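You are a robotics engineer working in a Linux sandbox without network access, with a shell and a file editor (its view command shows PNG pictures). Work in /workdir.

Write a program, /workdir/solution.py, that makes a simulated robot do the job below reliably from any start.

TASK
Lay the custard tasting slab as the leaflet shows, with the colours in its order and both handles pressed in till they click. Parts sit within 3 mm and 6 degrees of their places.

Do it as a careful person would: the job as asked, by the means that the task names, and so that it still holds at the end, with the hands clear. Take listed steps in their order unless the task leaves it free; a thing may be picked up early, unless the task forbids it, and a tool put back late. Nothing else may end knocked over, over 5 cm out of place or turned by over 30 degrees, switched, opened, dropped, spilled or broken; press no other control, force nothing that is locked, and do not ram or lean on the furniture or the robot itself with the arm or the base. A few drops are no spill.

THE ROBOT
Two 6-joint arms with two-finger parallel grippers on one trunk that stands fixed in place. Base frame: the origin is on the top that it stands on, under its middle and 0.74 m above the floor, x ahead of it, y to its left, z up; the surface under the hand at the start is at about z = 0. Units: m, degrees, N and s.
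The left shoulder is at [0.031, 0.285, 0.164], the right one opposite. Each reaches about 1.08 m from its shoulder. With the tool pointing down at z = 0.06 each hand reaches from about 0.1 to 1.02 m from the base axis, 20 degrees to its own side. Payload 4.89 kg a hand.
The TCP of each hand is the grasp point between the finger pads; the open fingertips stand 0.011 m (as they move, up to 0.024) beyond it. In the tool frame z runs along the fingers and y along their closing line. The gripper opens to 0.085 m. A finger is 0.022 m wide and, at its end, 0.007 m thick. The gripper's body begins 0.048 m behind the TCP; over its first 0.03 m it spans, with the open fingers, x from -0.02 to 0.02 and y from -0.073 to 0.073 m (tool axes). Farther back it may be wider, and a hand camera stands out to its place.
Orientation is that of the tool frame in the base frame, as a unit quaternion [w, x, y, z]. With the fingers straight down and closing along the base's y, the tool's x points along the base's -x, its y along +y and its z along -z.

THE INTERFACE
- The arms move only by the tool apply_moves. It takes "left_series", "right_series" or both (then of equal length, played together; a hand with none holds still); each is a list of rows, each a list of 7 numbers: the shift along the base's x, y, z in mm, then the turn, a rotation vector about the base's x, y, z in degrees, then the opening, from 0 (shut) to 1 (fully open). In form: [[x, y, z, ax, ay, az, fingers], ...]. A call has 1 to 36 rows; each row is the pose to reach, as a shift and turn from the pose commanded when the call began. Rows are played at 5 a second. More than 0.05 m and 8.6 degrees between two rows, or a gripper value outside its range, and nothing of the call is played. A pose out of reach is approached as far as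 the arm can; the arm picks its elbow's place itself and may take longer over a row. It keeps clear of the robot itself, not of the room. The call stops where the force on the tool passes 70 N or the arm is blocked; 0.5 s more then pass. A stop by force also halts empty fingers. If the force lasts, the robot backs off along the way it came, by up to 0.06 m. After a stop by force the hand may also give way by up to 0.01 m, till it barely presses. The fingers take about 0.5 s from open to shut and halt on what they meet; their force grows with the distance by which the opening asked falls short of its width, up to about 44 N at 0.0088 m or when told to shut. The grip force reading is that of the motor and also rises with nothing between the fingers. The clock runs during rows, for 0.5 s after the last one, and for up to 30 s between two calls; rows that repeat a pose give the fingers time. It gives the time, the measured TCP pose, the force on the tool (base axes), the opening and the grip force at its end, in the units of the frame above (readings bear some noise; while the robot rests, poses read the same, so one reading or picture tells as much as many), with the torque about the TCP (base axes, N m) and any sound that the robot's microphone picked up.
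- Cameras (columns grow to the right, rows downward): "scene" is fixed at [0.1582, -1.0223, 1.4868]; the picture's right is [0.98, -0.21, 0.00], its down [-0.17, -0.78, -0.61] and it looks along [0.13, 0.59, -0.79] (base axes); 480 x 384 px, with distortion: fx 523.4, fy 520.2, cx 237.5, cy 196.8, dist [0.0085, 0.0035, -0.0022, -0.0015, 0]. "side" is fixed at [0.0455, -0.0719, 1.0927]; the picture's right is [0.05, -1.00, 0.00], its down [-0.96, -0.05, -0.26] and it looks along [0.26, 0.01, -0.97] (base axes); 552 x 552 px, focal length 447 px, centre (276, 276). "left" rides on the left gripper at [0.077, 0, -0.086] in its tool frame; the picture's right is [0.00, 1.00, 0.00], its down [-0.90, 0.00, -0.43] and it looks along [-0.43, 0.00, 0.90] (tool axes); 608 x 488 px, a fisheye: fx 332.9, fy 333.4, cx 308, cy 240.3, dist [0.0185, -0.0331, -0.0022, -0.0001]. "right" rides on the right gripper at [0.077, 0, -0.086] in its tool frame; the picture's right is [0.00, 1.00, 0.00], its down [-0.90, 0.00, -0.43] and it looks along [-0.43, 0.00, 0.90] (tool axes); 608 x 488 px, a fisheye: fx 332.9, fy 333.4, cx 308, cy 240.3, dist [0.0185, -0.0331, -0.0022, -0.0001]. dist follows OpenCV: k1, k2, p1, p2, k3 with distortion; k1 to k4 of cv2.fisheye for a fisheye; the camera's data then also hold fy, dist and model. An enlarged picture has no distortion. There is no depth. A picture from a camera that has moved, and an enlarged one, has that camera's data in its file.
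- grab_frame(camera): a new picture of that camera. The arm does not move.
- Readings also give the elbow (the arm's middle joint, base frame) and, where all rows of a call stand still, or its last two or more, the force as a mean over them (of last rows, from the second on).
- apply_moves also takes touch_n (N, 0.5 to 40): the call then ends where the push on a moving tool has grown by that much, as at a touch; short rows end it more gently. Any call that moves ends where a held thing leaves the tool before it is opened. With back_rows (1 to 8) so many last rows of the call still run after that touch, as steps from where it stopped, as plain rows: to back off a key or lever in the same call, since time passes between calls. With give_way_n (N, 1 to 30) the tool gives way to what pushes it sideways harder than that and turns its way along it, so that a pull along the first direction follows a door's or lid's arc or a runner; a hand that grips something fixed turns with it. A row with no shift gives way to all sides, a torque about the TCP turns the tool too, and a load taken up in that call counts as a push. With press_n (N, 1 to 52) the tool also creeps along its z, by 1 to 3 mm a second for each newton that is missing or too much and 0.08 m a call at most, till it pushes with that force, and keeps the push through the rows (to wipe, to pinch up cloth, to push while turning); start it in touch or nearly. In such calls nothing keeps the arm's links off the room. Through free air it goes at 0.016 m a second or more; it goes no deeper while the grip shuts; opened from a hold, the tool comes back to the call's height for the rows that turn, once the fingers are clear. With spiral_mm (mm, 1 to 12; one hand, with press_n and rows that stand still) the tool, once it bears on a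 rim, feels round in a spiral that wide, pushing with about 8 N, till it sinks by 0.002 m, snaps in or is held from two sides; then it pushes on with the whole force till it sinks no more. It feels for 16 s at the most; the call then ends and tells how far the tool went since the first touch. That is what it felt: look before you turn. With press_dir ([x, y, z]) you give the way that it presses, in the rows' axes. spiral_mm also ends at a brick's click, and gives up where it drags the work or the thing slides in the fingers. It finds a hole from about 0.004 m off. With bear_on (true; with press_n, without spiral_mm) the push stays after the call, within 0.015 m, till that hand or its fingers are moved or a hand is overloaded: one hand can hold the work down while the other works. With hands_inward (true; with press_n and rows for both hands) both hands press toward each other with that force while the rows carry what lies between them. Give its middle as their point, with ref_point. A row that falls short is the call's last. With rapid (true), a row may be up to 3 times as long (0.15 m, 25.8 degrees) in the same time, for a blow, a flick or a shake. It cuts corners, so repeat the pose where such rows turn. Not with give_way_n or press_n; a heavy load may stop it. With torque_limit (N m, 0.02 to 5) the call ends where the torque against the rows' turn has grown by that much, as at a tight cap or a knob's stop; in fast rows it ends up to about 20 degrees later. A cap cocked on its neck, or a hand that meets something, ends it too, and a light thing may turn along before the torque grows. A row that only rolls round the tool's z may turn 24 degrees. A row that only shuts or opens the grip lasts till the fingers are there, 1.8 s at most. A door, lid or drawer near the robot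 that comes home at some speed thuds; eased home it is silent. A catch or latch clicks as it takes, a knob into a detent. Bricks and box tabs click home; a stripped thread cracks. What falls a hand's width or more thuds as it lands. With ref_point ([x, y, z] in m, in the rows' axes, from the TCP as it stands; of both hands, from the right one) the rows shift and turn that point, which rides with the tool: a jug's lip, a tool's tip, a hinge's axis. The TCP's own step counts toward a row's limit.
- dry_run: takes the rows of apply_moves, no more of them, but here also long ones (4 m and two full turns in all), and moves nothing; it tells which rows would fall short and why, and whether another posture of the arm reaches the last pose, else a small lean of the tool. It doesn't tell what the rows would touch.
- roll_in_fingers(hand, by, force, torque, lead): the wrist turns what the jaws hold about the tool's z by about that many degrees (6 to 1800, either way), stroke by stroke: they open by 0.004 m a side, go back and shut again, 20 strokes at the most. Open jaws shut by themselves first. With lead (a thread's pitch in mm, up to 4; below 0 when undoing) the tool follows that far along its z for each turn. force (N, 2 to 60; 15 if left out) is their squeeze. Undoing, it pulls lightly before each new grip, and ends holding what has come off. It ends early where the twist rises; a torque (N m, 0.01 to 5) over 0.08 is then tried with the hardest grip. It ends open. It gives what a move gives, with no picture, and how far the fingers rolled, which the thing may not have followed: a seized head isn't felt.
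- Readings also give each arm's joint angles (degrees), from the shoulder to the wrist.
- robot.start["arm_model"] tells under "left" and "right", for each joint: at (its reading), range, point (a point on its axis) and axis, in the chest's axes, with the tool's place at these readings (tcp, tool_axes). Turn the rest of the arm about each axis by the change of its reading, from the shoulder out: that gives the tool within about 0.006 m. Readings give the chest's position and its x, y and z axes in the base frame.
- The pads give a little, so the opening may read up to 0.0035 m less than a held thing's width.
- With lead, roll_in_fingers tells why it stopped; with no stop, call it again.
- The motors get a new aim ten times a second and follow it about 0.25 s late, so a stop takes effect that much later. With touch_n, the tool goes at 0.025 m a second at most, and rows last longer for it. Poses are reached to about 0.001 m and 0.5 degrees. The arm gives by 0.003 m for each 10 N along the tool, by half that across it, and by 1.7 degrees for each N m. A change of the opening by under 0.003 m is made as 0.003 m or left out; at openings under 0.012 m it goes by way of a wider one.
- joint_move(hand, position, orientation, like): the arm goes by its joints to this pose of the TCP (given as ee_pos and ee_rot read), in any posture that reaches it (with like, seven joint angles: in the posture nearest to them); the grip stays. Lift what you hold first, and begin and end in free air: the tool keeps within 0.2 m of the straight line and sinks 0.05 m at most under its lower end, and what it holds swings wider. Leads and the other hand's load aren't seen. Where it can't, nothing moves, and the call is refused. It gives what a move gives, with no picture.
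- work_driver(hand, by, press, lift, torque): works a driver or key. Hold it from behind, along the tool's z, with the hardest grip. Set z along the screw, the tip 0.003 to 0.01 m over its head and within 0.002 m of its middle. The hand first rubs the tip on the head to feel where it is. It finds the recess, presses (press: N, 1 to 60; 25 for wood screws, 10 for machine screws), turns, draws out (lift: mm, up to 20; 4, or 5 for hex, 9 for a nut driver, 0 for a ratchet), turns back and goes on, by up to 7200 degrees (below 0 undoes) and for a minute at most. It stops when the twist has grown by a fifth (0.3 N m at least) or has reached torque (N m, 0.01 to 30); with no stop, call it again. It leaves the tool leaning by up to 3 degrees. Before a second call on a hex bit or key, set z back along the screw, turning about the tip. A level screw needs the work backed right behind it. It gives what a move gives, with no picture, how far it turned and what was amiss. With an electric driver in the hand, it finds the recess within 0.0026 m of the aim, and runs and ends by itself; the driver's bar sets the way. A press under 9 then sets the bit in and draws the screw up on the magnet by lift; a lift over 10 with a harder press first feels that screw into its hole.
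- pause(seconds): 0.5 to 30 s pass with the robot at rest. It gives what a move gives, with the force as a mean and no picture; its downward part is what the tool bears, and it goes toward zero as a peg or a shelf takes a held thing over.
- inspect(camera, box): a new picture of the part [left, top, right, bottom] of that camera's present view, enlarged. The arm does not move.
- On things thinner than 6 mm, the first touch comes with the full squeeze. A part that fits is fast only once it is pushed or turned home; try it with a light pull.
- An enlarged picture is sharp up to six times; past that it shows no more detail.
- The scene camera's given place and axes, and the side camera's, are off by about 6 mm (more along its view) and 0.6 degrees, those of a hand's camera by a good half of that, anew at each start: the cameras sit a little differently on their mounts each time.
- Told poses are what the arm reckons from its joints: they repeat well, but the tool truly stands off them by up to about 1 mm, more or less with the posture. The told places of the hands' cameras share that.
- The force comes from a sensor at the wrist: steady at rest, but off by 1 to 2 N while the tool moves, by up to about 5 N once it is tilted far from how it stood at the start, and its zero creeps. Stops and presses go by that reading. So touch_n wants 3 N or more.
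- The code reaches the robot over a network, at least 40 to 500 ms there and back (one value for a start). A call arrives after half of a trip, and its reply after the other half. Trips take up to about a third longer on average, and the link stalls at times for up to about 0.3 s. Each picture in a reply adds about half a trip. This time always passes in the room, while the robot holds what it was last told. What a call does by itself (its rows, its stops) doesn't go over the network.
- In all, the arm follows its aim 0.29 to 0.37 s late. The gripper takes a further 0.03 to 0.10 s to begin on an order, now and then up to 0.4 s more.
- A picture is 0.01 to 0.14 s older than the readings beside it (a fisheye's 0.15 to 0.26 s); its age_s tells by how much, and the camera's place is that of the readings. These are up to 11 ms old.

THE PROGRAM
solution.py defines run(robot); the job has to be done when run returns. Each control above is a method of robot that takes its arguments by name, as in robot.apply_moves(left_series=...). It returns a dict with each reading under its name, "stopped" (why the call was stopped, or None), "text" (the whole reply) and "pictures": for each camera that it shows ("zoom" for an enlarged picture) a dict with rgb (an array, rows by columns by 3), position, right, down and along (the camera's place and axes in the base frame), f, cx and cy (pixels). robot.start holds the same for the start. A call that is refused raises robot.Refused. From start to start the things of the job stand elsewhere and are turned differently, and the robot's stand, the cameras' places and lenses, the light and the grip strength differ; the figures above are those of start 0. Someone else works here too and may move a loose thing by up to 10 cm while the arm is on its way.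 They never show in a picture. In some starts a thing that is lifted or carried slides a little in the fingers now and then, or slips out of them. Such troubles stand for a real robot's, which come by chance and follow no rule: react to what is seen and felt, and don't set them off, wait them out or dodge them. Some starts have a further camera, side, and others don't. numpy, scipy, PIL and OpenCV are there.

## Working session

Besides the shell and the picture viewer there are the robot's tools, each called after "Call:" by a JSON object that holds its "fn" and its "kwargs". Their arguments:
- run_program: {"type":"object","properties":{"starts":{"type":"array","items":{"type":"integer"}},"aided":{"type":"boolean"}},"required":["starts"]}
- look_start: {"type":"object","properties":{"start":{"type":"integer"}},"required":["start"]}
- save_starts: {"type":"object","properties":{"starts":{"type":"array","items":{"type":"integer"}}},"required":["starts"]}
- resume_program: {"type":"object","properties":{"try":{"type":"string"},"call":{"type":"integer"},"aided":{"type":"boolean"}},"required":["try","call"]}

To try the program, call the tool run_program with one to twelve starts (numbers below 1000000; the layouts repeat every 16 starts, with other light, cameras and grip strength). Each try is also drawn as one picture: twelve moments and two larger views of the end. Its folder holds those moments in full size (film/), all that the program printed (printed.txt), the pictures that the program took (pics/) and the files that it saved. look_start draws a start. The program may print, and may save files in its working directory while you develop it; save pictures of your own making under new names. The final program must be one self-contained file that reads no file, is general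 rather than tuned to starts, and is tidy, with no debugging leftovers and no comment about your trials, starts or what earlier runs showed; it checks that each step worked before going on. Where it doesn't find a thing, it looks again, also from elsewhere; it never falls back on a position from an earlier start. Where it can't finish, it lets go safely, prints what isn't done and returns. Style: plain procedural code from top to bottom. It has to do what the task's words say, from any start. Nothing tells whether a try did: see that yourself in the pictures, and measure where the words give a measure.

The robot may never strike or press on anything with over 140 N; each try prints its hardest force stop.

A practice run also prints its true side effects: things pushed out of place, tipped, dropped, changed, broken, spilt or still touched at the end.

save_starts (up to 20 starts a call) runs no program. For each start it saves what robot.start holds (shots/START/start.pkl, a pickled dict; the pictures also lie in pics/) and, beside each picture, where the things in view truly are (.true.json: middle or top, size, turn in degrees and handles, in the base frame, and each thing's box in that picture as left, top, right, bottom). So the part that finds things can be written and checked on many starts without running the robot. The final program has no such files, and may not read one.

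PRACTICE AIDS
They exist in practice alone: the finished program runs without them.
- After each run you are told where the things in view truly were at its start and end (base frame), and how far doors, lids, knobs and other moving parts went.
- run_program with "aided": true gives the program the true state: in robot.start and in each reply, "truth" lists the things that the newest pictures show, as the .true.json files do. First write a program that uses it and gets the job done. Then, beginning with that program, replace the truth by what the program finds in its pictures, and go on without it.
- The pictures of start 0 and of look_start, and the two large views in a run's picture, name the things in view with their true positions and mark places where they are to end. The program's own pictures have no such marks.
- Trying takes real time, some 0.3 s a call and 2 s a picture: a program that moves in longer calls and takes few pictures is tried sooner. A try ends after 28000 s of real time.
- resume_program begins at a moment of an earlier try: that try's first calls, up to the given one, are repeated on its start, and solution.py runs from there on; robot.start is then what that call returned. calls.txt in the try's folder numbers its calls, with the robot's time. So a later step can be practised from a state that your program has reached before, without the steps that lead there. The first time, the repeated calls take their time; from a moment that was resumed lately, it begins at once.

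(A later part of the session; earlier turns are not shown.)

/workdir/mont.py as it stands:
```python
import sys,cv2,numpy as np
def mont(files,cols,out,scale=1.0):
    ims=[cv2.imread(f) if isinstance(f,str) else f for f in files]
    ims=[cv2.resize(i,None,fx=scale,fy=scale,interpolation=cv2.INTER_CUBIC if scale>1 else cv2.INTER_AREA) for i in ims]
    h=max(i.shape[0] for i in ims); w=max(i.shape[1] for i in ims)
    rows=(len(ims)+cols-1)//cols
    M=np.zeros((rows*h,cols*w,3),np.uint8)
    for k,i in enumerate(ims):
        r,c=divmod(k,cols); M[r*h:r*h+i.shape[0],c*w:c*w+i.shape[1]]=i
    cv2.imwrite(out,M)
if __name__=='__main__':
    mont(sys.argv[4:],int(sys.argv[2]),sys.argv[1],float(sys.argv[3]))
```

Call:
{"fn": "run_program", "kwargs": {"starts": [146,147,148,149,150,151,152,153,154,155,156,157], "aided": false}}

```text
start 146: the program ran to its end; ended at 1214 s after 706 calls; force stops 0; side effects: none; picture: runs/027_start146/film.png
truly, at the start (base frame, m): marble slab middle [0.37, 0.055, 0.011], turned -90.0 degrees; yellow custard pot middle [0.253, 0.384, 0.027], turned -90.0 degrees; yellow flavour tag middle [0.293, -0.17, 0.027], turned -90.0 degrees; brown custard pot middle [0.362, 0.375, 0.027], turned -40.0 degrees; brown flavour tag middle [0.233, -0.17, 0.027], turned -90.0 degrees; pink custard pot middle [0.253, 0.472, 0.027], turned -90.0 degrees; pink flavour tag middle [0.293, -0.235, 0.027], turned -90.0 degrees; green custard pot middle [0.34, 0.472, 0.027], turned -90.0 degrees; green flavour tag middle [0.233, -0.235, 0.027], turned -90.0 degrees; glass lid middle [0.416, 0.472, 0.024], turned -90.0 degrees; glass lid middle [0.518, 0.5, 0.024], turned -22.0 degrees; glass lid middle [0.451, 0.303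, 0.024], turned 16.0 degrees; glass lid middle [0.496, 0.384, 0.024], turned -90.0 degrees; tasting spoon middle [0.452, -0.18, 0.024], turned -90.0 degrees; tasting spoon middle [0.452, -0.233, 0.024], turned -90.0 degrees; tasting spoon middle [0.452, -0.286, 0.024], turned -90.0 degrees
truly, at the end (base frame, m): marble slab middle [0.37, 0.055, 0.011], turned -90.0 degrees; yellow custard pot middle [0.365, 0.159, 0.032], turned 166.0 degrees; yellow flavour tag middle [0.305, 0.159, 0.031], turned -90.0 degrees; brown custard pot middle [0.366, 0.09, 0.032], turned -11.0 degrees; brown flavour tag middle [0.305, 0.09, 0.031], turned -89.0 degrees; pink custard pot middle [0.366, 0.02, 0.032], turned 122.0 degrees; pink flavour tag middle [0.306, 0.019, 0.031], turned -90.0 degrees; green custard pot middle [0.367, -0.05, 0.032], turned 85.0 degrees; green flavour tag middle [0.307, -0.051, 0.031], turned -90.0 degrees; glass lid middle [0.366, 0.02, 0.059], turned -78.0 degrees; glass lid middle [0.367, -0.05, 0.059], turned -27.0 degrees; glass lid middle [0.365, 0.159, 0.059], turned 44.0 degrees; glass lid middle [0.366, 0.09, 0.059], turned -62.0 degrees; tasting spoon middle [0.427, 0.17, 0.061], turned -89.0 degrees; tasting spoon middle [0.427, 0.113, 0.061], turned -89.0 degrees; tasting spoon middle [0.428, -0.002, 0.061], turned -90.0 degrees
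spoon at -58 mm: the spoon has shifted in the hand
spoon at 115 mm: the spoon does not sit right
The slab is laid.

start 147: the program ran to its end; ended at 1286 s after 660 calls; force stops 0; side effects: none; picture: runs/027_start147/film.png
truly, at the start (base frame, m): marble slab middle [0.403, 0.058, 0.011], turned -90.0 degrees; yellow custard pot middle [0.253, 0.384, 0.027], turned -90.0 degrees; yellow flavour tag middle [0.293, -0.17, 0.027], turned -90.0 degrees; brown custard pot middle [0.392, 0.384, 0.027], turned 33.0 degrees; brown flavour tag middle [0.233, -0.17, 0.027], turned -90.0 degrees; pink custard pot middle [0.253, 0.472, 0.027], turned -90.0 degrees; pink flavour tag middle [0.293, -0.235, 0.027], turned -90.0 degrees; green custard pot middle [0.34, 0.472, 0.027], turned -90.0 degrees; green flavour tag middle [0.233, -0.235, 0.027], turned -90.0 degrees; glass lid middle [0.416, 0.472, 0.024], turned -90.0 degrees; glass lid middle [0.507, 0.505, 0.024], turned 162.0 degrees; glass lid middle [0.382, 0.298, 0.024], turned 1.0 degrees; glass lid middle [0.496, 0.384, 0.024], turned -90.0 degrees; tasting spoon middle [0.453, -0.18, 0.024], turned -90.0 degrees; tasting spoon middle [0.453, -0.233, 0.024], turned -90.0 degrees; tasting spoon middle [0.453, -0.286, 0.024], turned -90.0 degrees
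truly, at the end (base frame, m): marble slab middle [0.403, 0.058, 0.011], turned -90.0 degrees; yellow custard pot middle [0.398, 0.164, 0.032], turned -123.0 degrees; yellow flavour tag middle [0.339, 0.164, 0.031], turned -89.0 degrees; brown custard pot middle [0.398, 0.093, 0.032], turned -33.0 degrees; brown flavour tag middle [0.339, 0.094, 0.031], turned -90.0 degrees; pink custard pot middle [0.399, 0.024, 0.032], turned -159.0 degrees; pink flavour tag middle [0.339, 0.023, 0.031], turned -90.0 degrees; green custard pot middle [0.399, -0.047, 0.032], turned -175.0 degrees; green flavour tag middle [0.339, -0.047, 0.031], turned -90.0 degrees; glass lid middle [0.399, 0.023, 0.059], turned 178.0 degrees; glass lid middle [0.399, -0.047, 0.059], turned 88.0 degrees; glass lid middle [0.399, 0.163, 0.059], turned -54.0 degrees; glass lid middle [0.399, 0.093, 0.059], turned -152.0 degrees; tasting spoon middle [0.46, 0.174, 0.061], turned -91.0 degrees; tasting spoon middle [0.46, 0.117, 0.061], turned -89.0 degrees; tasting spoon middle [0.461, 0.0, 0.061], turned -91.0 degrees
spoon at 58 mm: the spoon has shifted in the hand
The slab is laid.

start 148: the program ran to its end; ended at 1281 s after 669 calls; force stops 0; side effects: none; picture: runs/027_start148/film.png
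truly, at the start (base frame, m): marble slab middle [0.325, 0.076, 0.011], turned -95.0 degrees; yellow custard pot middle [0.22, 0.369, 0.027], turned 2.0 degrees; yellow flavour tag middle [0.239, -0.199, 0.027], turned -88.0 degrees; brown custard pot middle [0.29, 0.384, 0.027], turned -90.0 degrees; brown flavour tag middle [0.179, -0.201, 0.027], turned -88.0 degrees; pink custard pot middle [0.203, 0.472, 0.027], turned -90.0 degrees; pink flavour tag middle [0.241, -0.264, 0.027], turned -89.0 degrees; green custard pot middle [0.29, 0.472, 0.027], turned -90.0 degrees; green flavour tag middle [0.182, -0.266, 0.027], turned -88.0 degrees; glass lid middle [0.366, 0.472, 0.024], turned -90.0 degrees; glass lid middle [0.465, 0.482, 0.024], turned 75.0 degrees; glass lid middle [0.366, 0.384, 0.024], turned -90.0 degrees; glass lid middle [0.488, 0.391, 0.022], turned -44.0 degrees; tasting spoon middle [0.399, -0.203, 0.024], turned -88.0 degrees; tasting spoon middle [0.401, -0.256, 0.024], turned -88.0 degrees; tasting spoon middle [0.403, -0.309, 0.024], turned -88.0 degrees
truly, at the end (base frame, m): marble slab middle [0.325, 0.076, 0.011], turned -95.0 degrees; yellow custard pot middle [0.33, 0.181, 0.032], turned -22.0 degrees; yellow flavour tag middle [0.271, 0.186, 0.031], turned -95.0 degrees; brown custard pot middle [0.324, 0.111, 0.032], turned -112.0 degrees; brown flavour tag middle [0.265, 0.116, 0.031], turned -94.0 degrees; pink custard pot middle [0.319, 0.042, 0.032], turned -170.0 degrees; pink flavour tag middle [0.258, 0.047, 0.031], turned -95.0 degrees; green custard pot middle [0.312, -0.029, 0.032], turned -173.0 degrees; green flavour tag middle [0.253, -0.023, 0.031], turned -95.0 degrees; glass lid middle [0.319, 0.041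, 0.059], turned -147.0 degrees; glass lid middle [0.313, -0.028, 0.059], turned 25.0 degrees; glass lid middle [0.331, 0.181, 0.059], turned -131.0 degrees; glass lid middle [0.325, 0.11, 0.059], turned -145.0 degrees; tasting spoon middle [0.392, 0.185, 0.061], turned -97.0 degrees; tasting spoon middle [0.388, 0.128, 0.061], turned -96.0 degrees; tasting spoon middle [0.378, 0.014, 0.061], turned -94.0 degrees
spoon at -115 mm: the spoon has shifted in the hand
The slab is laid.

start 149: the program ran to its end; ended at 1339 s after 651 calls; force stops 0; side effects: none; picture: runs/027_start149/film.png
truly, at the start (base frame, m): marble slab middle [0.387, 0.058, 0.011], turned -89.0 degrees; yellow custard pot middle [0.253, 0.384, 0.027], turned -90.0 degrees; yellow flavour tag middle [0.279, -0.174, 0.027], turned -91.0 degrees; brown custard pot middle [0.34, 0.384, 0.027], turned -90.0 degrees; brown flavour tag middle [0.219, -0.173, 0.027], turned -91.0 degrees; pink custard pot middle [0.253, 0.472, 0.027], turned -90.0 degrees; pink flavour tag middle [0.277, -0.239, 0.027], turned -91.0 degrees; green custard pot middle [0.34, 0.472, 0.027], turned -90.0 degrees; green flavour tag middle [0.217, -0.238, 0.027], turned -91.0 degrees; glass lid middle [0.416, 0.472, 0.024], turned -90.0 degrees; glass lid middle [0.496, 0.472, 0.024], turned -90.0 degrees; glass lid middle [0.452, 0.293, 0.024], turned -172.0 degrees; glass lid middle [0.496, 0.384, 0.024], turned -90.0 degrees; tasting spoon middle [0.438, -0.188, 0.024], turned -91.0 degrees; tasting spoon middle [0.437, -0.241, 0.024], turned -91.0 degrees; tasting spoon middle [0.436, -0.294, 0.024], turned -91.0 degrees
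truly, at the end (base frame, m): marble slab middle [0.387, 0.058, 0.011], turned -89.0 degrees; yellow custard pot middle [0.381, 0.163, 0.032], turned -16.0 degrees; yellow flavour tag middle [0.321, 0.162, 0.031], turned -89.0 degrees; brown custard pot middle [0.382, 0.092, 0.032], turned 152.0 degrees; brown flavour tag middle [0.323, 0.092, 0.031], turned -89.0 degrees; pink custard pot middle [0.384, 0.023, 0.032], turned -49.0 degrees; pink flavour tag middle [0.324, 0.022, 0.031], turned -89.0 degrees; green custard pot middle [0.385, -0.046, 0.032], turned 131.0 degrees; green flavour tag middle [0.325, -0.049, 0.031], turned -89.0 degrees; glass lid middle [0.385, 0.024, 0.059], turned 122.0 degrees; glass lid middle [0.385, -0.047, 0.059], turned 138.0 degrees; glass lid middle [0.381, 0.163, 0.059], turned 93.0 degrees; glass lid middle [0.382, 0.093, 0.059], turned 156.0 degrees; tasting spoon middle [0.442, 0.174, 0.061], turned -89.0 degrees; tasting spoon middle [0.444, 0.118, 0.061], turned -89.0 degrees; tasting spoon middle [0.446, 0.002, 0.061], turned -91.0 degrees
yellow tag at -105 mm: the yellow tag slipped out
spoon at 58 mm: the spoon has shifted in the hand
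The slab is laid.

start 150: the program ran to its end; ended at 1294 s after 694 calls; force stops 0; side effects: none; picture: runs/027_start150/film.png
truly, at the start (base frame, m): marble slab middle [0.403, 0.012, 0.011], turned -86.0 degrees; yellow custard pot middle [0.253, 0.334, 0.027], turned -90.0 degrees; yellow flavour tag middle [0.26, -0.283, 0.027], turned -77.0 degrees; brown custard pot middle [0.34, 0.334, 0.027], turned -90.0 degrees; brown flavour tag middle [0.202, -0.297, 0.027], turned -77.0 degrees; pink custard pot middle [0.253, 0.422, 0.027], turned -90.0 degrees; pink flavour tag middle [0.275, -0.347, 0.027], turned -77.0 degrees; green custard pot middle [0.34, 0.422, 0.027], turned -90.0 degrees; green flavour tag middle [0.216, -0.36, 0.027], turned -77.0 degrees; glass lid middle [0.416, 0.422, 0.024], turned -90.0 degrees; glass lid middle [0.541, 0.449, 0.021], turned -131.0 degrees; glass lid middle [0.416, 0.334, 0.024], turned -90.0 degrees; glass lid middle [0.519, 0.316, 0.024], turned -9.0 degrees; tasting spoon middle [0.418, -0.257, 0.024], turned -77.0 degrees; tasting spoon middle [0.43, -0.308, 0.024], turned -77.0 degrees; tasting spoon middle [0.442, -0.36, 0.024], turned -77.0 degrees
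truly, at the end (base frame, m): marble slab middle [0.403, 0.012, 0.011], turned -86.0 degrees; yellow custard pot middle [0.392, 0.116, 0.032], turned -178.0 degrees; yellow flavour tag middle [0.332, 0.113, 0.031], turned -87.0 degrees; brown custard pot middle [0.397, 0.047, 0.032], turned -172.0 degrees; brown flavour tag middle [0.337, 0.043, 0.031], turned -87.0 degrees; pink custard pot middle [0.402, -0.024, 0.032], turned -17.0 degrees; pink flavour tag middle [0.341, -0.027, 0.031], turned -86.0 degrees; green custard pot middle [0.406, -0.094, 0.032], turned 175.0 degrees; green flavour tag middle [0.346, -0.096, 0.031], turned -86.0 degrees; glass lid middle [0.401, -0.024, 0.059], turned -177.0 degrees; glass lid middle [0.406, -0.094, 0.059], turned 151.0 degrees; glass lid middle [0.392, 0.116, 0.059], turned 167.0 degrees; glass lid middle [0.397, 0.047, 0.059], turned -94.0 degrees; tasting spoon middle [0.453, 0.131, 0.061], turned -88.0 degrees; tasting spoon middle [0.456, 0.074, 0.061], turned -85.0 degrees; tasting spoon middle [0.464, -0.041, 0.061], turned -84.0 degrees
yellow pot at -105 mm: the yellow pot is not where it was
yellow tag at -105 mm: the yellow tag slipped out
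yellow tag at -105 mm: the yellow tag does not sit right
spoon at -115 mm: the spoon has shifted in the hand
spoon at 58 mm: the spoon has shifted in the hand
The slab is laid.

start 151: the program ran to its end; ended at 1136 s after 634 calls; force stops 0; side effects: none; picture: runs/027_start151/film.png
truly, at the start (base frame, m): marble slab middle [0.391, 0.068, 0.011], turned -93.0 degrees; yellow custard pot middle [0.253, 0.384, 0.027], turned -90.0 degrees; yellow flavour tag middle [0.293, -0.17, 0.027], turned -90.0 degrees; brown custard pot middle [0.34, 0.384, 0.027], turned -90.0 degrees; brown flavour tag middle [0.233, -0.17, 0.027], turned -90.0 degrees; pink custard pot middle [0.253, 0.472, 0.027], turned -90.0 degrees; pink flavour tag middle [0.293, -0.235, 0.027], turned -90.0 degrees; green custard pot middle [0.34, 0.472, 0.027], turned -90.0 degrees; green flavour tag middle [0.233, -0.235, 0.027], turned -90.0 degrees; glass lid middle [0.399, 0.303, 0.024], turned -69.0 degrees; glass lid middle [0.527, 0.525, 0.022], turned -141.0 degrees; glass lid middle [0.416, 0.384, 0.024], turned -90.0 degrees; glass lid middle [0.495, 0.307, 0.024], turned -91.0 degrees; tasting spoon middle [0.453, -0.18, 0.024], turned -90.0 degrees; tasting spoon middle [0.453, -0.233, 0.024], turned -90.0 degrees; tasting spoon middle [0.453, -0.286, 0.024], turned -90.0 degrees
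truly, at the end (base frame, m): marble slab middle [0.391, 0.068, 0.011], turned -93.0 degrees; yellow custard pot middle [0.392, 0.173, 0.032], turned -29.0 degrees; yellow flavour tag middle [0.332, 0.177, 0.031], turned -93.0 degrees; brown custard pot middle [0.389, 0.104, 0.032], turned -62.0 degrees; brown flavour tag middle [0.328, 0.107, 0.031], turned -92.0 degrees; pink custard pot middle [0.386, 0.033, 0.032], turned -61.0 degrees; pink flavour tag middle [0.325, 0.036, 0.031], turned -92.0 degrees; green custard pot middle [0.382, -0.036, 0.032], turned -60.0 degrees; green flavour tag middle [0.322, -0.034, 0.031], turned -93.0 degrees; glass lid middle [0.392, 0.173, 0.059], turned -47.0 degrees; glass lid middle [0.382, -0.037, 0.059], turned 1.0 degrees; glass lid middle [0.386, 0.034, 0.059], turned -84.0 degrees; glass lid middle [0.389, 0.104, 0.059], turned -63.0 degrees; tasting spoon middle [0.453, 0.181, 0.061], turned -91.0 degrees; tasting spoon middle [0.451, 0.123, 0.061], turned -92.0 degrees; tasting spoon middle [0.445, 0.008, 0.061], turned -92.0 degrees
spoon at -115 mm: the spoon has shifted in the hand
spoon at 58 mm: the spoon has shifted in the hand
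The slab is laid.

start 152: the program ran to its end; ended at 1137 s after 632 calls; force stops 0; side effects: none; picture: runs/027_start152/film.png
truly, at the start (base frame, m): marble slab middle [0.408, -0.038, 0.011], turned -83.0 degrees; yellow custard pot middle [0.253, 0.284, 0.027], turned -90.0 degrees; yellow flavour tag middle [0.293, -0.27, 0.027], turned -90.0 degrees; brown custard pot middle [0.34, 0.284, 0.027], turned -90.0 degrees; brown flavour tag middle [0.233, -0.27, 0.027], turned -90.0 degrees; pink custard pot middle [0.253, 0.372, 0.027], turned -90.0 degrees; pink flavour tag middle [0.293, -0.335, 0.027], turned -90.0 degrees; green custard pot middle [0.34, 0.372, 0.027], turned -90.0 degrees; green flavour tag middle [0.233, -0.335, 0.027], turned -90.0 degrees; glass lid middle [0.416, 0.372, 0.024], turned -90.0 degrees; glass lid middle [0.542, 0.372, 0.021], turned -93.0 degrees; glass lid middle [0.419, 0.299, 0.024], turned 8.0 degrees; glass lid middle [0.527, 0.257, 0.024], turned 10.0 degrees; tasting spoon middle [0.453, -0.28, 0.024], turned -90.0 degrees; tasting spoon middle [0.453, -0.333, 0.024], turned -90.0 degrees; tasting spoon middle [0.453, -0.386, 0.024], turned -90.0 degrees
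truly, at the end (base frame, m): marble slab middle [0.408, -0.038, 0.011], turned -83.0 degrees; yellow custard pot middle [0.391, 0.066, 0.032], turned 176.0 degrees; yellow flavour tag middle [0.332, 0.058, 0.031], turned -83.0 degrees; brown custard pot middle [0.4, -0.004, 0.032], turned -134.0 degrees; brown flavour tag middle [0.34, -0.011, 0.031], turned -82.0 degrees; pink custard pot middle [0.409, -0.073, 0.032], turned 143.0 degrees; pink flavour tag middle [0.349, -0.081, 0.031], turned -83.0 degrees; green custard pot middle [0.418, -0.143, 0.032], turned -137.0 degrees; green flavour tag middle [0.358, -0.15, 0.031], turned -83.0 degrees; glass lid middle [0.409, -0.074, 0.059], turned -130.0 degrees; glass lid middle [0.418, -0.143, 0.059], turned -111.0 degrees; glass lid middle [0.391, 0.065, 0.059], turned -11.0 degrees; glass lid middle [0.4, -0.003, 0.059], turned -4.0 degrees; tasting spoon middle [0.45, 0.084, 0.061], turned -83.0 degrees; tasting spoon middle [0.458, 0.026, 0.061], turned -83.0 degrees; tasting spoon middle [0.473, -0.089, 0.061], turned -81.0 degrees
lid at -35 mm: the lid slipped out
spoon at 58 mm: the spoon has shifted in the hand
The slab is laid.

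start 153: the program ran to its end; ended at 1221 s after 638 calls; force stops 0; side effects: none; picture: runs/027_start153/film.png
truly, at the start (base frame, m): marble slab middle [0.388, 0.062, 0.011], turned -96.0 degrees; yellow custard pot middle [0.272, 0.401, 0.027], turned -90.0 degrees; yellow flavour tag middle [0.279, -0.219, 0.027], turned -83.0 degrees; brown custard pot middle [0.366, 0.311, 0.027], turned 2.0 degrees; brown flavour tag middle [0.219, -0.226, 0.027], turned -83.0 degrees; pink custard pot middle [0.273, 0.489, 0.027], turned -90.0 degrees; pink flavour tag middle [0.287, -0.283, 0.027], turned -83.0 degrees; green custard pot middle [0.34, 0.451, 0.027], turned -2.0 degrees; green flavour tag middle [0.228, -0.291, 0.027], turned -83.0 degrees; glass lid middle [0.436, 0.487, 0.024], turned -90.0 degrees; glass lid middle [0.537, 0.503, 0.024], turned -104.0 degrees; glass lid middle [0.435, 0.399, 0.024], turned -90.0 degrees; glass lid middle [0.515, 0.399, 0.024], turned -90.0 degrees; tasting spoon middle [0.438, -0.208, 0.024], turned -83.0 degrees; tasting spoon middle [0.445, -0.261, 0.024], turned -83.0 degrees; tasting spoon middle [0.452, -0.313, 0.024], turned -83.0 degrees
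truly, at the end (base frame, m): marble slab middle [0.388, 0.062, 0.011], turned -96.0 degrees; yellow custard pot middle [0.396, 0.167, 0.032], turned -30.0 degrees; yellow flavour tag middle [0.337, 0.173, 0.031], turned -96.0 degrees; brown custard pot middle [0.388, 0.097, 0.032], turned -59.0 degrees; brown flavour tag middle [0.329, 0.103, 0.031], turned -97.0 degrees; pink custard pot middle [0.381, 0.027, 0.032], turned -39.0 degrees; pink flavour tag middle [0.321, 0.035, 0.031], turned 83.0 degrees; green custard pot middle [0.372, -0.041, 0.032], turned -85.0 degrees; green flavour tag middle [0.313, -0.035, 0.031], turned -96.0 degrees; glass lid middle [0.381, 0.027, 0.059], turned 176.0 degrees; glass lid middle [0.373, -0.043, 0.059], turned 172.0 degrees; glass lid middle [0.396, 0.166, 0.059], turned -156.0 degrees; glass lid middle [0.389, 0.097, 0.059], turned -167.0 degrees; tasting spoon middle [0.458, 0.17, 0.061], turned -96.0 degrees; tasting spoon middle [0.452, 0.113, 0.061], turned -98.0 degrees; tasting spoon middle [0.44, -0.003, 0.061], turned -98.0 degrees
green tag at 105 mm: the green tag is not where it was
The slab is laid.

start 154: the program ran to its end; ended at 1176 s after 629 calls; force stops 0; side effects: none; picture: runs/027_start154/film.png
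truly, at the start (base frame, m): marble slab middle [0.363, -0.027, 0.011], turned -94.0 degrees; yellow custard pot middle [0.253, 0.284, 0.027], turned -90.0 degrees; yellow flavour tag middle [0.287, -0.286, 0.027], turned -91.0 degrees; brown custard pot middle [0.34, 0.284, 0.027], turned -90.0 degrees; brown flavour tag middle [0.227, -0.285, 0.027], turned -91.0 degrees; pink custard pot middle [0.253, 0.372, 0.027], turned -90.0 degrees; pink flavour tag middle [0.286, -0.351, 0.027], turned -91.0 degrees; green custard pot middle [0.34, 0.372, 0.027], turned -90.0 degrees; green flavour tag middle [0.226, -0.35, 0.027], turned -91.0 degrees; glass lid middle [0.476, 0.205, 0.024], turned -166.0 degrees; glass lid middle [0.522, 0.387, 0.024], turned 56.0 degrees; glass lid middle [0.454, 0.298, 0.024], turned 23.0 degrees; glass lid middle [0.432, 0.428, 0.021], turned -175.0 degrees; tasting spoon middle [0.446, -0.298, 0.024], turned -91.0 degrees; tasting spoon middle [0.445, -0.351, 0.024], turned -91.0 degrees; tasting spoon middle [0.445, -0.404, 0.024], turned -91.0 degrees
truly, at the end (base frame, m): marble slab middle [0.363, -0.027, 0.011], turned -94.0 degrees; yellow custard pot middle [0.367, 0.078, 0.032], turned 177.0 degrees; yellow flavour tag middle [0.307, 0.083, 0.031], turned -94.0 degrees; brown custard pot middle [0.361, 0.008, 0.032], turned -162.0 degrees; brown flavour tag middle [0.301, 0.012, 0.031], turned -95.0 degrees; pink custard pot middle [0.356, -0.061, 0.032], turned 141.0 degrees; pink flavour tag middle [0.297, -0.057, 0.031], turned -94.0 degrees; green custard pot middle [0.351, -0.132, 0.032], turned -156.0 degrees; green flavour tag middle [0.291, -0.127, 0.031], turned -95.0 degrees; glass lid middle [0.367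, 0.077, 0.059], turned -162.0 degrees; glass lid middle [0.357, -0.062, 0.059], turned 33.0 degrees; glass lid middle [0.362, 0.008, 0.059], turned 9.0 degrees; glass lid middle [0.35, -0.132, 0.059], turned 85.0 degrees; tasting spoon middle [0.43, 0.083, 0.061], turned -93.0 degrees; tasting spoon middle [0.424, 0.026, 0.061], turned -95.0 degrees; tasting spoon middle [0.416, -0.088, 0.061], turned -93.0 degrees
spoon at 115 mm: the spoon has shifted in the hand
The slab is laid.

start 155: the program ran to its end; ended at 1209 s after 690 calls; force stops 0; side effects: none; picture: runs/027_start155/film.png
truly, at the start (base frame, m): marble slab middle [0.42, 0.013, 0.011], turned -90.0 degrees; yellow custard pot middle [0.253, 0.334, 0.027], turned -90.0 degrees; yellow flavour tag middle [0.283, -0.229, 0.027], turned -88.0 degrees; brown custard pot middle [0.44, 0.322, 0.027], turned -2.0 degrees; brown flavour tag middle [0.223, -0.231, 0.027], turned -88.0 degrees; pink custard pot middle [0.253, 0.422, 0.027], turned -90.0 degrees; pink flavour tag middle [0.285, -0.294, 0.027], turned -88.0 degrees; green custard pot middle [0.325, 0.331, 0.027], turned -173.0 degrees; green flavour tag middle [0.225, -0.296, 0.027], turned -88.0 degrees; glass lid middle [0.416, 0.422, 0.024], turned -90.0 degrees; glass lid middle [0.527, 0.363, 0.024], turned 104.0 degrees; glass lid middle [0.394, 0.244, 0.024], turned 166.0 degrees; glass lid middle [0.537, 0.273, 0.022], turned -86.0 degrees; tasting spoon middle [0.442, -0.233, 0.024], turned -88.0 degrees; tasting spoon middle [0.444, -0.286, 0.024], turned -88.0 degrees; tasting spoon middle [0.446, -0.339, 0.024], turned -88.0 degrees
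truly, at the end (base frame, m): marble slab middle [0.42, 0.013, 0.011], turned -90.0 degrees; yellow custard pot middle [0.416, 0.117, 0.032], turned -5.0 degrees; yellow flavour tag middle [0.356, 0.117, 0.031], turned -90.0 degrees; brown custard pot middle [0.415, 0.048, 0.032], turned -49.0 degrees; brown flavour tag middle [0.356, 0.048, 0.031], turned -90.0 degrees; pink custard pot middle [0.416, -0.023, 0.032], turned -18.0 degrees; pink flavour tag middle [0.356, -0.023, 0.031], turned -90.0 degrees; green custard pot middle [0.416, -0.092, 0.032], turned 130.0 degrees; green flavour tag middle [0.356, -0.092, 0.031], turned -90.0 degrees; glass lid middle [0.416, -0.092, 0.059], turned -163.0 degrees; glass lid middle [0.416, -0.023, 0.059], turned 48.0 degrees; glass lid middle [0.416, 0.117, 0.059], turned 140.0 degrees; glass lid middle [0.416, 0.047, 0.059], turned -129.0 degrees; tasting spoon middle [0.478, 0.127, 0.061], turned -90.0 degrees; tasting spoon middle [0.477, 0.071, 0.061], turned -89.0 degrees; tasting spoon middle [0.478, -0.045, 0.061], turned -91.0 degrees
handle at -162 mm: the handle slipped out
spoon at 58 mm: the spoon is not where it was
The slab is laid.

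start 156: the program ran to its end; ended at 1244 s after 697 calls; force stops 0; side effects: none; picture: runs/027_start156/film.png
truly, at the start (base frame, m): marble slab middle [0.396, 0.066, 0.011], turned -89.0 degrees; yellow custard pot middle [0.253, 0.384, 0.027], turned -90.0 degrees; yellow flavour tag middle [0.293, -0.17, 0.027], turned -90.0 degrees; brown custard pot middle [0.391, 0.394, 0.027], turned 148.0 degrees; brown flavour tag middle [0.233, -0.17, 0.027], turned -90.0 degrees; pink custard pot middle [0.253, 0.472, 0.027], turned -90.0 degrees; pink flavour tag middle [0.293, -0.235, 0.027], turned -90.0 degrees; green custard pot middle [0.34, 0.472, 0.027], turned -90.0 degrees; green flavour tag middle [0.233, -0.235, 0.027], turned -90.0 degrees; glass lid middle [0.416, 0.472, 0.024], turned -90.0 degrees; glass lid middle [0.511, 0.473, 0.024], turned -3.0 degrees; glass lid middle [0.433, 0.303, 0.024], turned 3.0 degrees; glass lid middle [0.496, 0.384, 0.024], turned -90.0 degrees; tasting spoon middle [0.452, -0.18, 0.024], turned -90.0 degrees; tasting spoon middle [0.452, -0.233, 0.024], turned -90.0 degrees; tasting spoon middle [0.452, -0.286, 0.024], turned -90.0 degrees
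truly, at the end (base frame, m): marble slab middle [0.396, 0.066, 0.011], turned -89.0 degrees; yellow custard pot middle [0.391, 0.171, 0.032], turned 166.0 degrees; yellow flavour tag middle [0.332, 0.169, 0.031], turned -89.0 degrees; brown custard pot middle [0.392, 0.101, 0.032], turned 24.0 degrees; brown flavour tag middle [0.332, 0.101, 0.031], turned -89.0 degrees; pink custard pot middle [0.393, 0.03, 0.032], turned 141.0 degrees; pink flavour tag middle [0.333, 0.029, 0.031], turned -89.0 degrees; green custard pot middle [0.394, -0.039, 0.032], turned 130.0 degrees; green flavour tag middle [0.334, -0.039, 0.031], turned -89.0 degrees; glass lid middle [0.392, 0.03, 0.059], turned 158.0 degrees; glass lid middle [0.394, -0.04, 0.059], turned -127.0 degrees; glass lid middle [0.39, 0.17, 0.059], turned -111.0 degrees; glass lid middle [0.392, 0.101, 0.059], turned 160.0 degrees; tasting spoon middle [0.452, 0.183, 0.061], turned -89.0 degrees; tasting spoon middle [0.453, 0.125, 0.061], turned -89.0 degrees; tasting spoon middle [0.455, 0.01, 0.061], turned -89.0 degrees
handle at -162 mm: the handle is not where it was
The slab is laid.

start 157: the program ran to its end; ended at 1252 s after 657 calls; force stops 0; side effects: none; picture: runs/027_start157/film.png
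truly, at the start (base frame, m): marble slab middle [0.378, 0.02, 0.011], turned -90.0 degrees; yellow custard pot middle [0.253, 0.334, 0.027], turned -90.0 degrees; yellow flavour tag middle [0.274, -0.217, 0.027], turned -87.0 degrees; brown custard pot middle [0.34, 0.334, 0.027], turned -90.0 degrees; brown flavour tag middle [0.214, -0.219, 0.027], turned -87.0 degrees; pink custard pot middle [0.253, 0.422, 0.027], turned -90.0 degrees; pink flavour tag middle [0.277, -0.282, 0.027], turned -87.0 degrees; green custard pot middle [0.421, 0.258, 0.027], turned 72.0 degrees; green flavour tag middle [0.217, -0.284, 0.027], turned -87.0 degrees; glass lid middle [0.242, 0.18, 0.015], turned -6.0 degrees; glass lid middle [0.496, 0.398, 0.024], turned -22.0 degrees; glass lid middle [0.416, 0.334, 0.024], turned -90.0 degrees; glass lid middle [0.337, 0.447, 0.024], turned 49.0 degrees; tasting spoon middle [0.434, -0.22, 0.024], turned -87.0 degrees; tasting spoon middle [0.436, -0.272, 0.024], turned -87.0 degrees; tasting spoon middle [0.439, -0.325, 0.024], turned -87.0 degrees
truly, at the end (base frame, m): marble slab middle [0.378, 0.02, 0.011], turned -90.0 degrees; yellow custard pot middle [0.374, 0.125, 0.032], turned -163.0 degrees; yellow flavour tag middle [0.314, 0.124, 0.031], turned -90.0 degrees; brown custard pot middle [0.375, 0.055, 0.032], turned 166.0 degrees; brown flavour tag middle [0.314, 0.056, 0.031], turned -89.0 degrees; pink custard pot middle [0.375, -0.015, 0.032], turned -176.0 degrees; pink flavour tag middle [0.314, -0.015, 0.031], turned -90.0 degrees; green custard pot middle [0.374, -0.085, 0.032], turned -28.0 degrees; green flavour tag middle [0.314, -0.084, 0.031], turned -90.0 degrees; glass lid middle [0.375, 0.054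, 0.059], turned -55.0 degrees; glass lid middle [0.374, -0.016, 0.059], turned -118.0 degrees; glass lid middle [0.374, 0.124, 0.059], turned 170.0 degrees; glass lid middle [0.374, -0.085, 0.059], turned -71.0 degrees; tasting spoon middle [0.435, 0.134, 0.061], turned -91.0 degrees; tasting spoon middle [0.435, 0.078, 0.061], turned -91.0 degrees; tasting spoon middle [0.436, -0.037, 0.061], turned -90.0 degrees
spoon at -58 mm: the spoon has shifted in the hand
spoon at 58 mm: the spoon has shifted in the hand
The slab is laid.
```

```bash
cd /workdir; ls runs/027_start146 runs/027_start146/film; ls runs/027_start146/pics | tail -8; cat t58.py; tail -5 runs/027_start146/calls.txt; grep -c -i click runs/027_start*/calls.txt; cat runs/027_start146/printed.txt
```

```text
runs/027_start146:
calls.txt
film
film.png
pics
printed.txt
solution.py

runs/027_start146/film:
00_0s.png
01_52s.png
02_90s.png
03_148s.png
04_218s.png
05_307s.png
06_383s.png
07_528s.png
08_727s.png
09_950s.png
10_1053s.png
11_1214s.png
751_zoom.json
751_zoom.png
753_zoom.json
753_zoom.png
755_zoom.json
755_zoom.png
757_zoom.json
757_zoom.png
import sys,glob,cv2,numpy as np,json
from mont import mont
ims=[]
for run in sys.argv[1:]:
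    for f in sorted(glob.glob(f'runs/{run}/*_final_slab.jpg')):
        im=cv2.imread(f); im=cv2.resize(im[:,608:1216] if im.shape[1]>1216 else im[:,:608],(300,300),interpolation=cv2.INTER_AREA); cv2.putText(im,run[-3:],(2,14),0,.5,(0,0,255),1); ims.append(im)
mont(ims,6,'v/m.png')
702 1200.7 s inspect
703 1203.9 s apply_moves
704 1204.0 s inspect
705 1209.8 s apply_moves
706 1213.9 s apply_moves
runs/027_start146/calls.txt:0
runs/027_start147/calls.txt:0
runs/027_start148/calls.txt:0
runs/027_start149/calls.txt:0
runs/027_start150/calls.txt:0
runs/027_start151/calls.txt:0
runs/027_start152/calls.txt:0
runs/027_start153/calls.txt:0
runs/027_start154/calls.txt:0
runs/027_start155/calls.txt:0
runs/027_start156/calls.txt:0
runs/027_start157/calls.txt:0
spoon at -58 mm: the spoon has shifted in the hand
spoon at 115 mm: the spoon does not sit right
The slab is laid.
```

View /workdir/runs/027_start150/film.png

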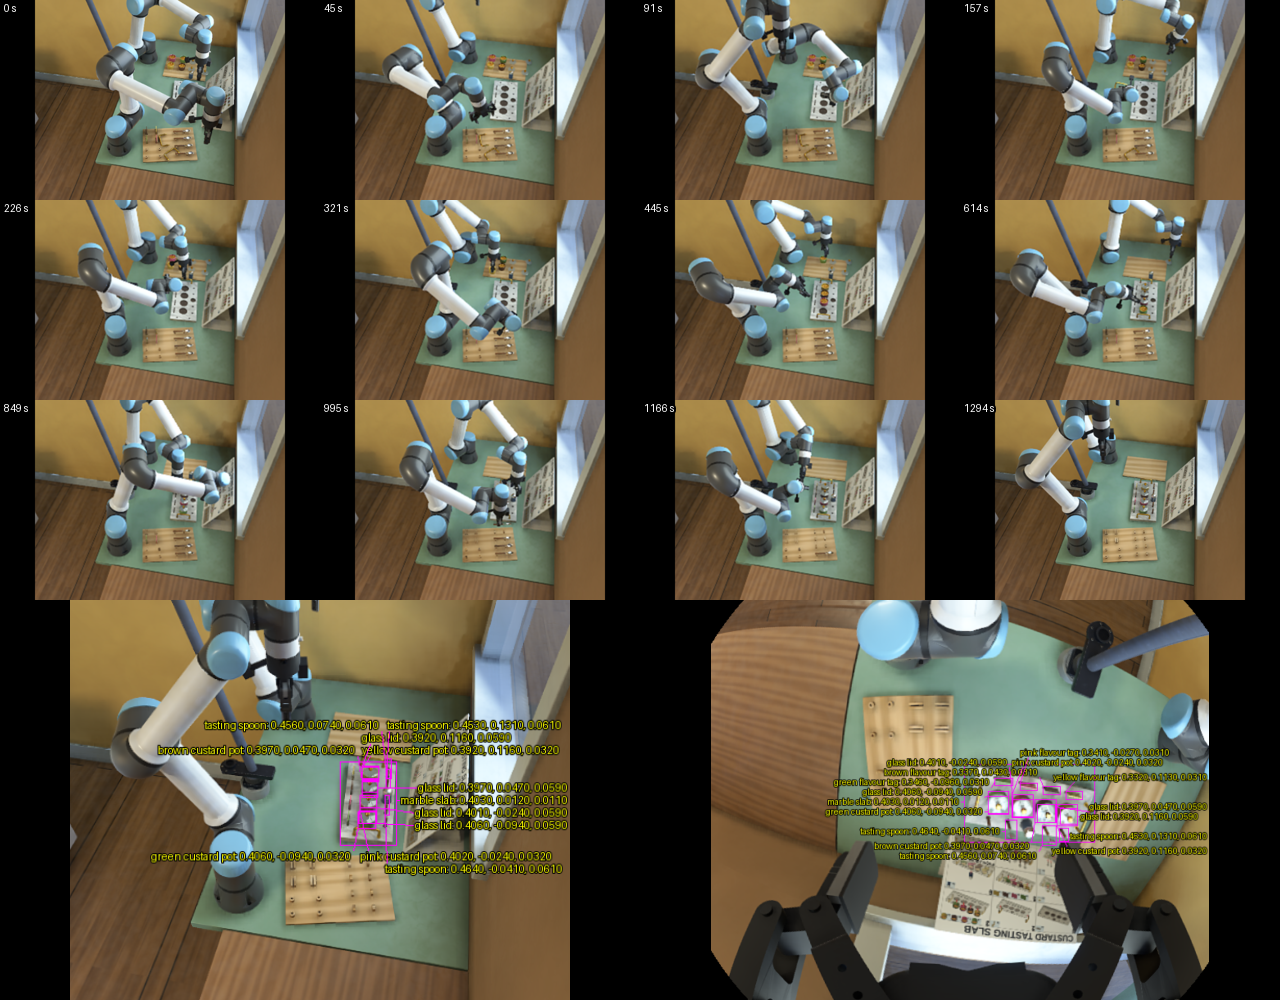

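```bash
cd /workdir; cat > t60.py <<'EOF'
import sys,glob,cv2,numpy as np,re
from mont import mont
ims=[]
for run in sys.argv[2:]:
    fs=sorted(glob.glob(f'runs/{run}/pics/*_zoom.png'),key=lambda f:int(re.findall(r'(\d+)_zoom',f)[0]))[-6:]
    for k in (0,2,3,5):
        im=cv2.resize(cv2.imread(fs[k]),(400,400),interpolation=cv2.INTER_AREA); cv2.putText(im,run[-3:],(2,16),0,.6,(0,0,255),2); ims.append(im)
mont(ims,4,sys.argv[1])
EOF
python t60.py v/m1.png 027_start14{6,7,8,9}; python t60.py v/m2.png 027_start15{0,1,2,3}; python t60.py v/m3.png 027_start15{4,5,6,7}; ls -la v/m?.png
```

```text
-rw-r--r-- 1 agent agent 3691612 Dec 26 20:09 v/m1.png
-rw-r--r-- 1 agent agent 3643442 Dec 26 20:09 v/m2.png
-rw-r--r-- 1 agent agent 3707413 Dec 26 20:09 v/m3.png
```

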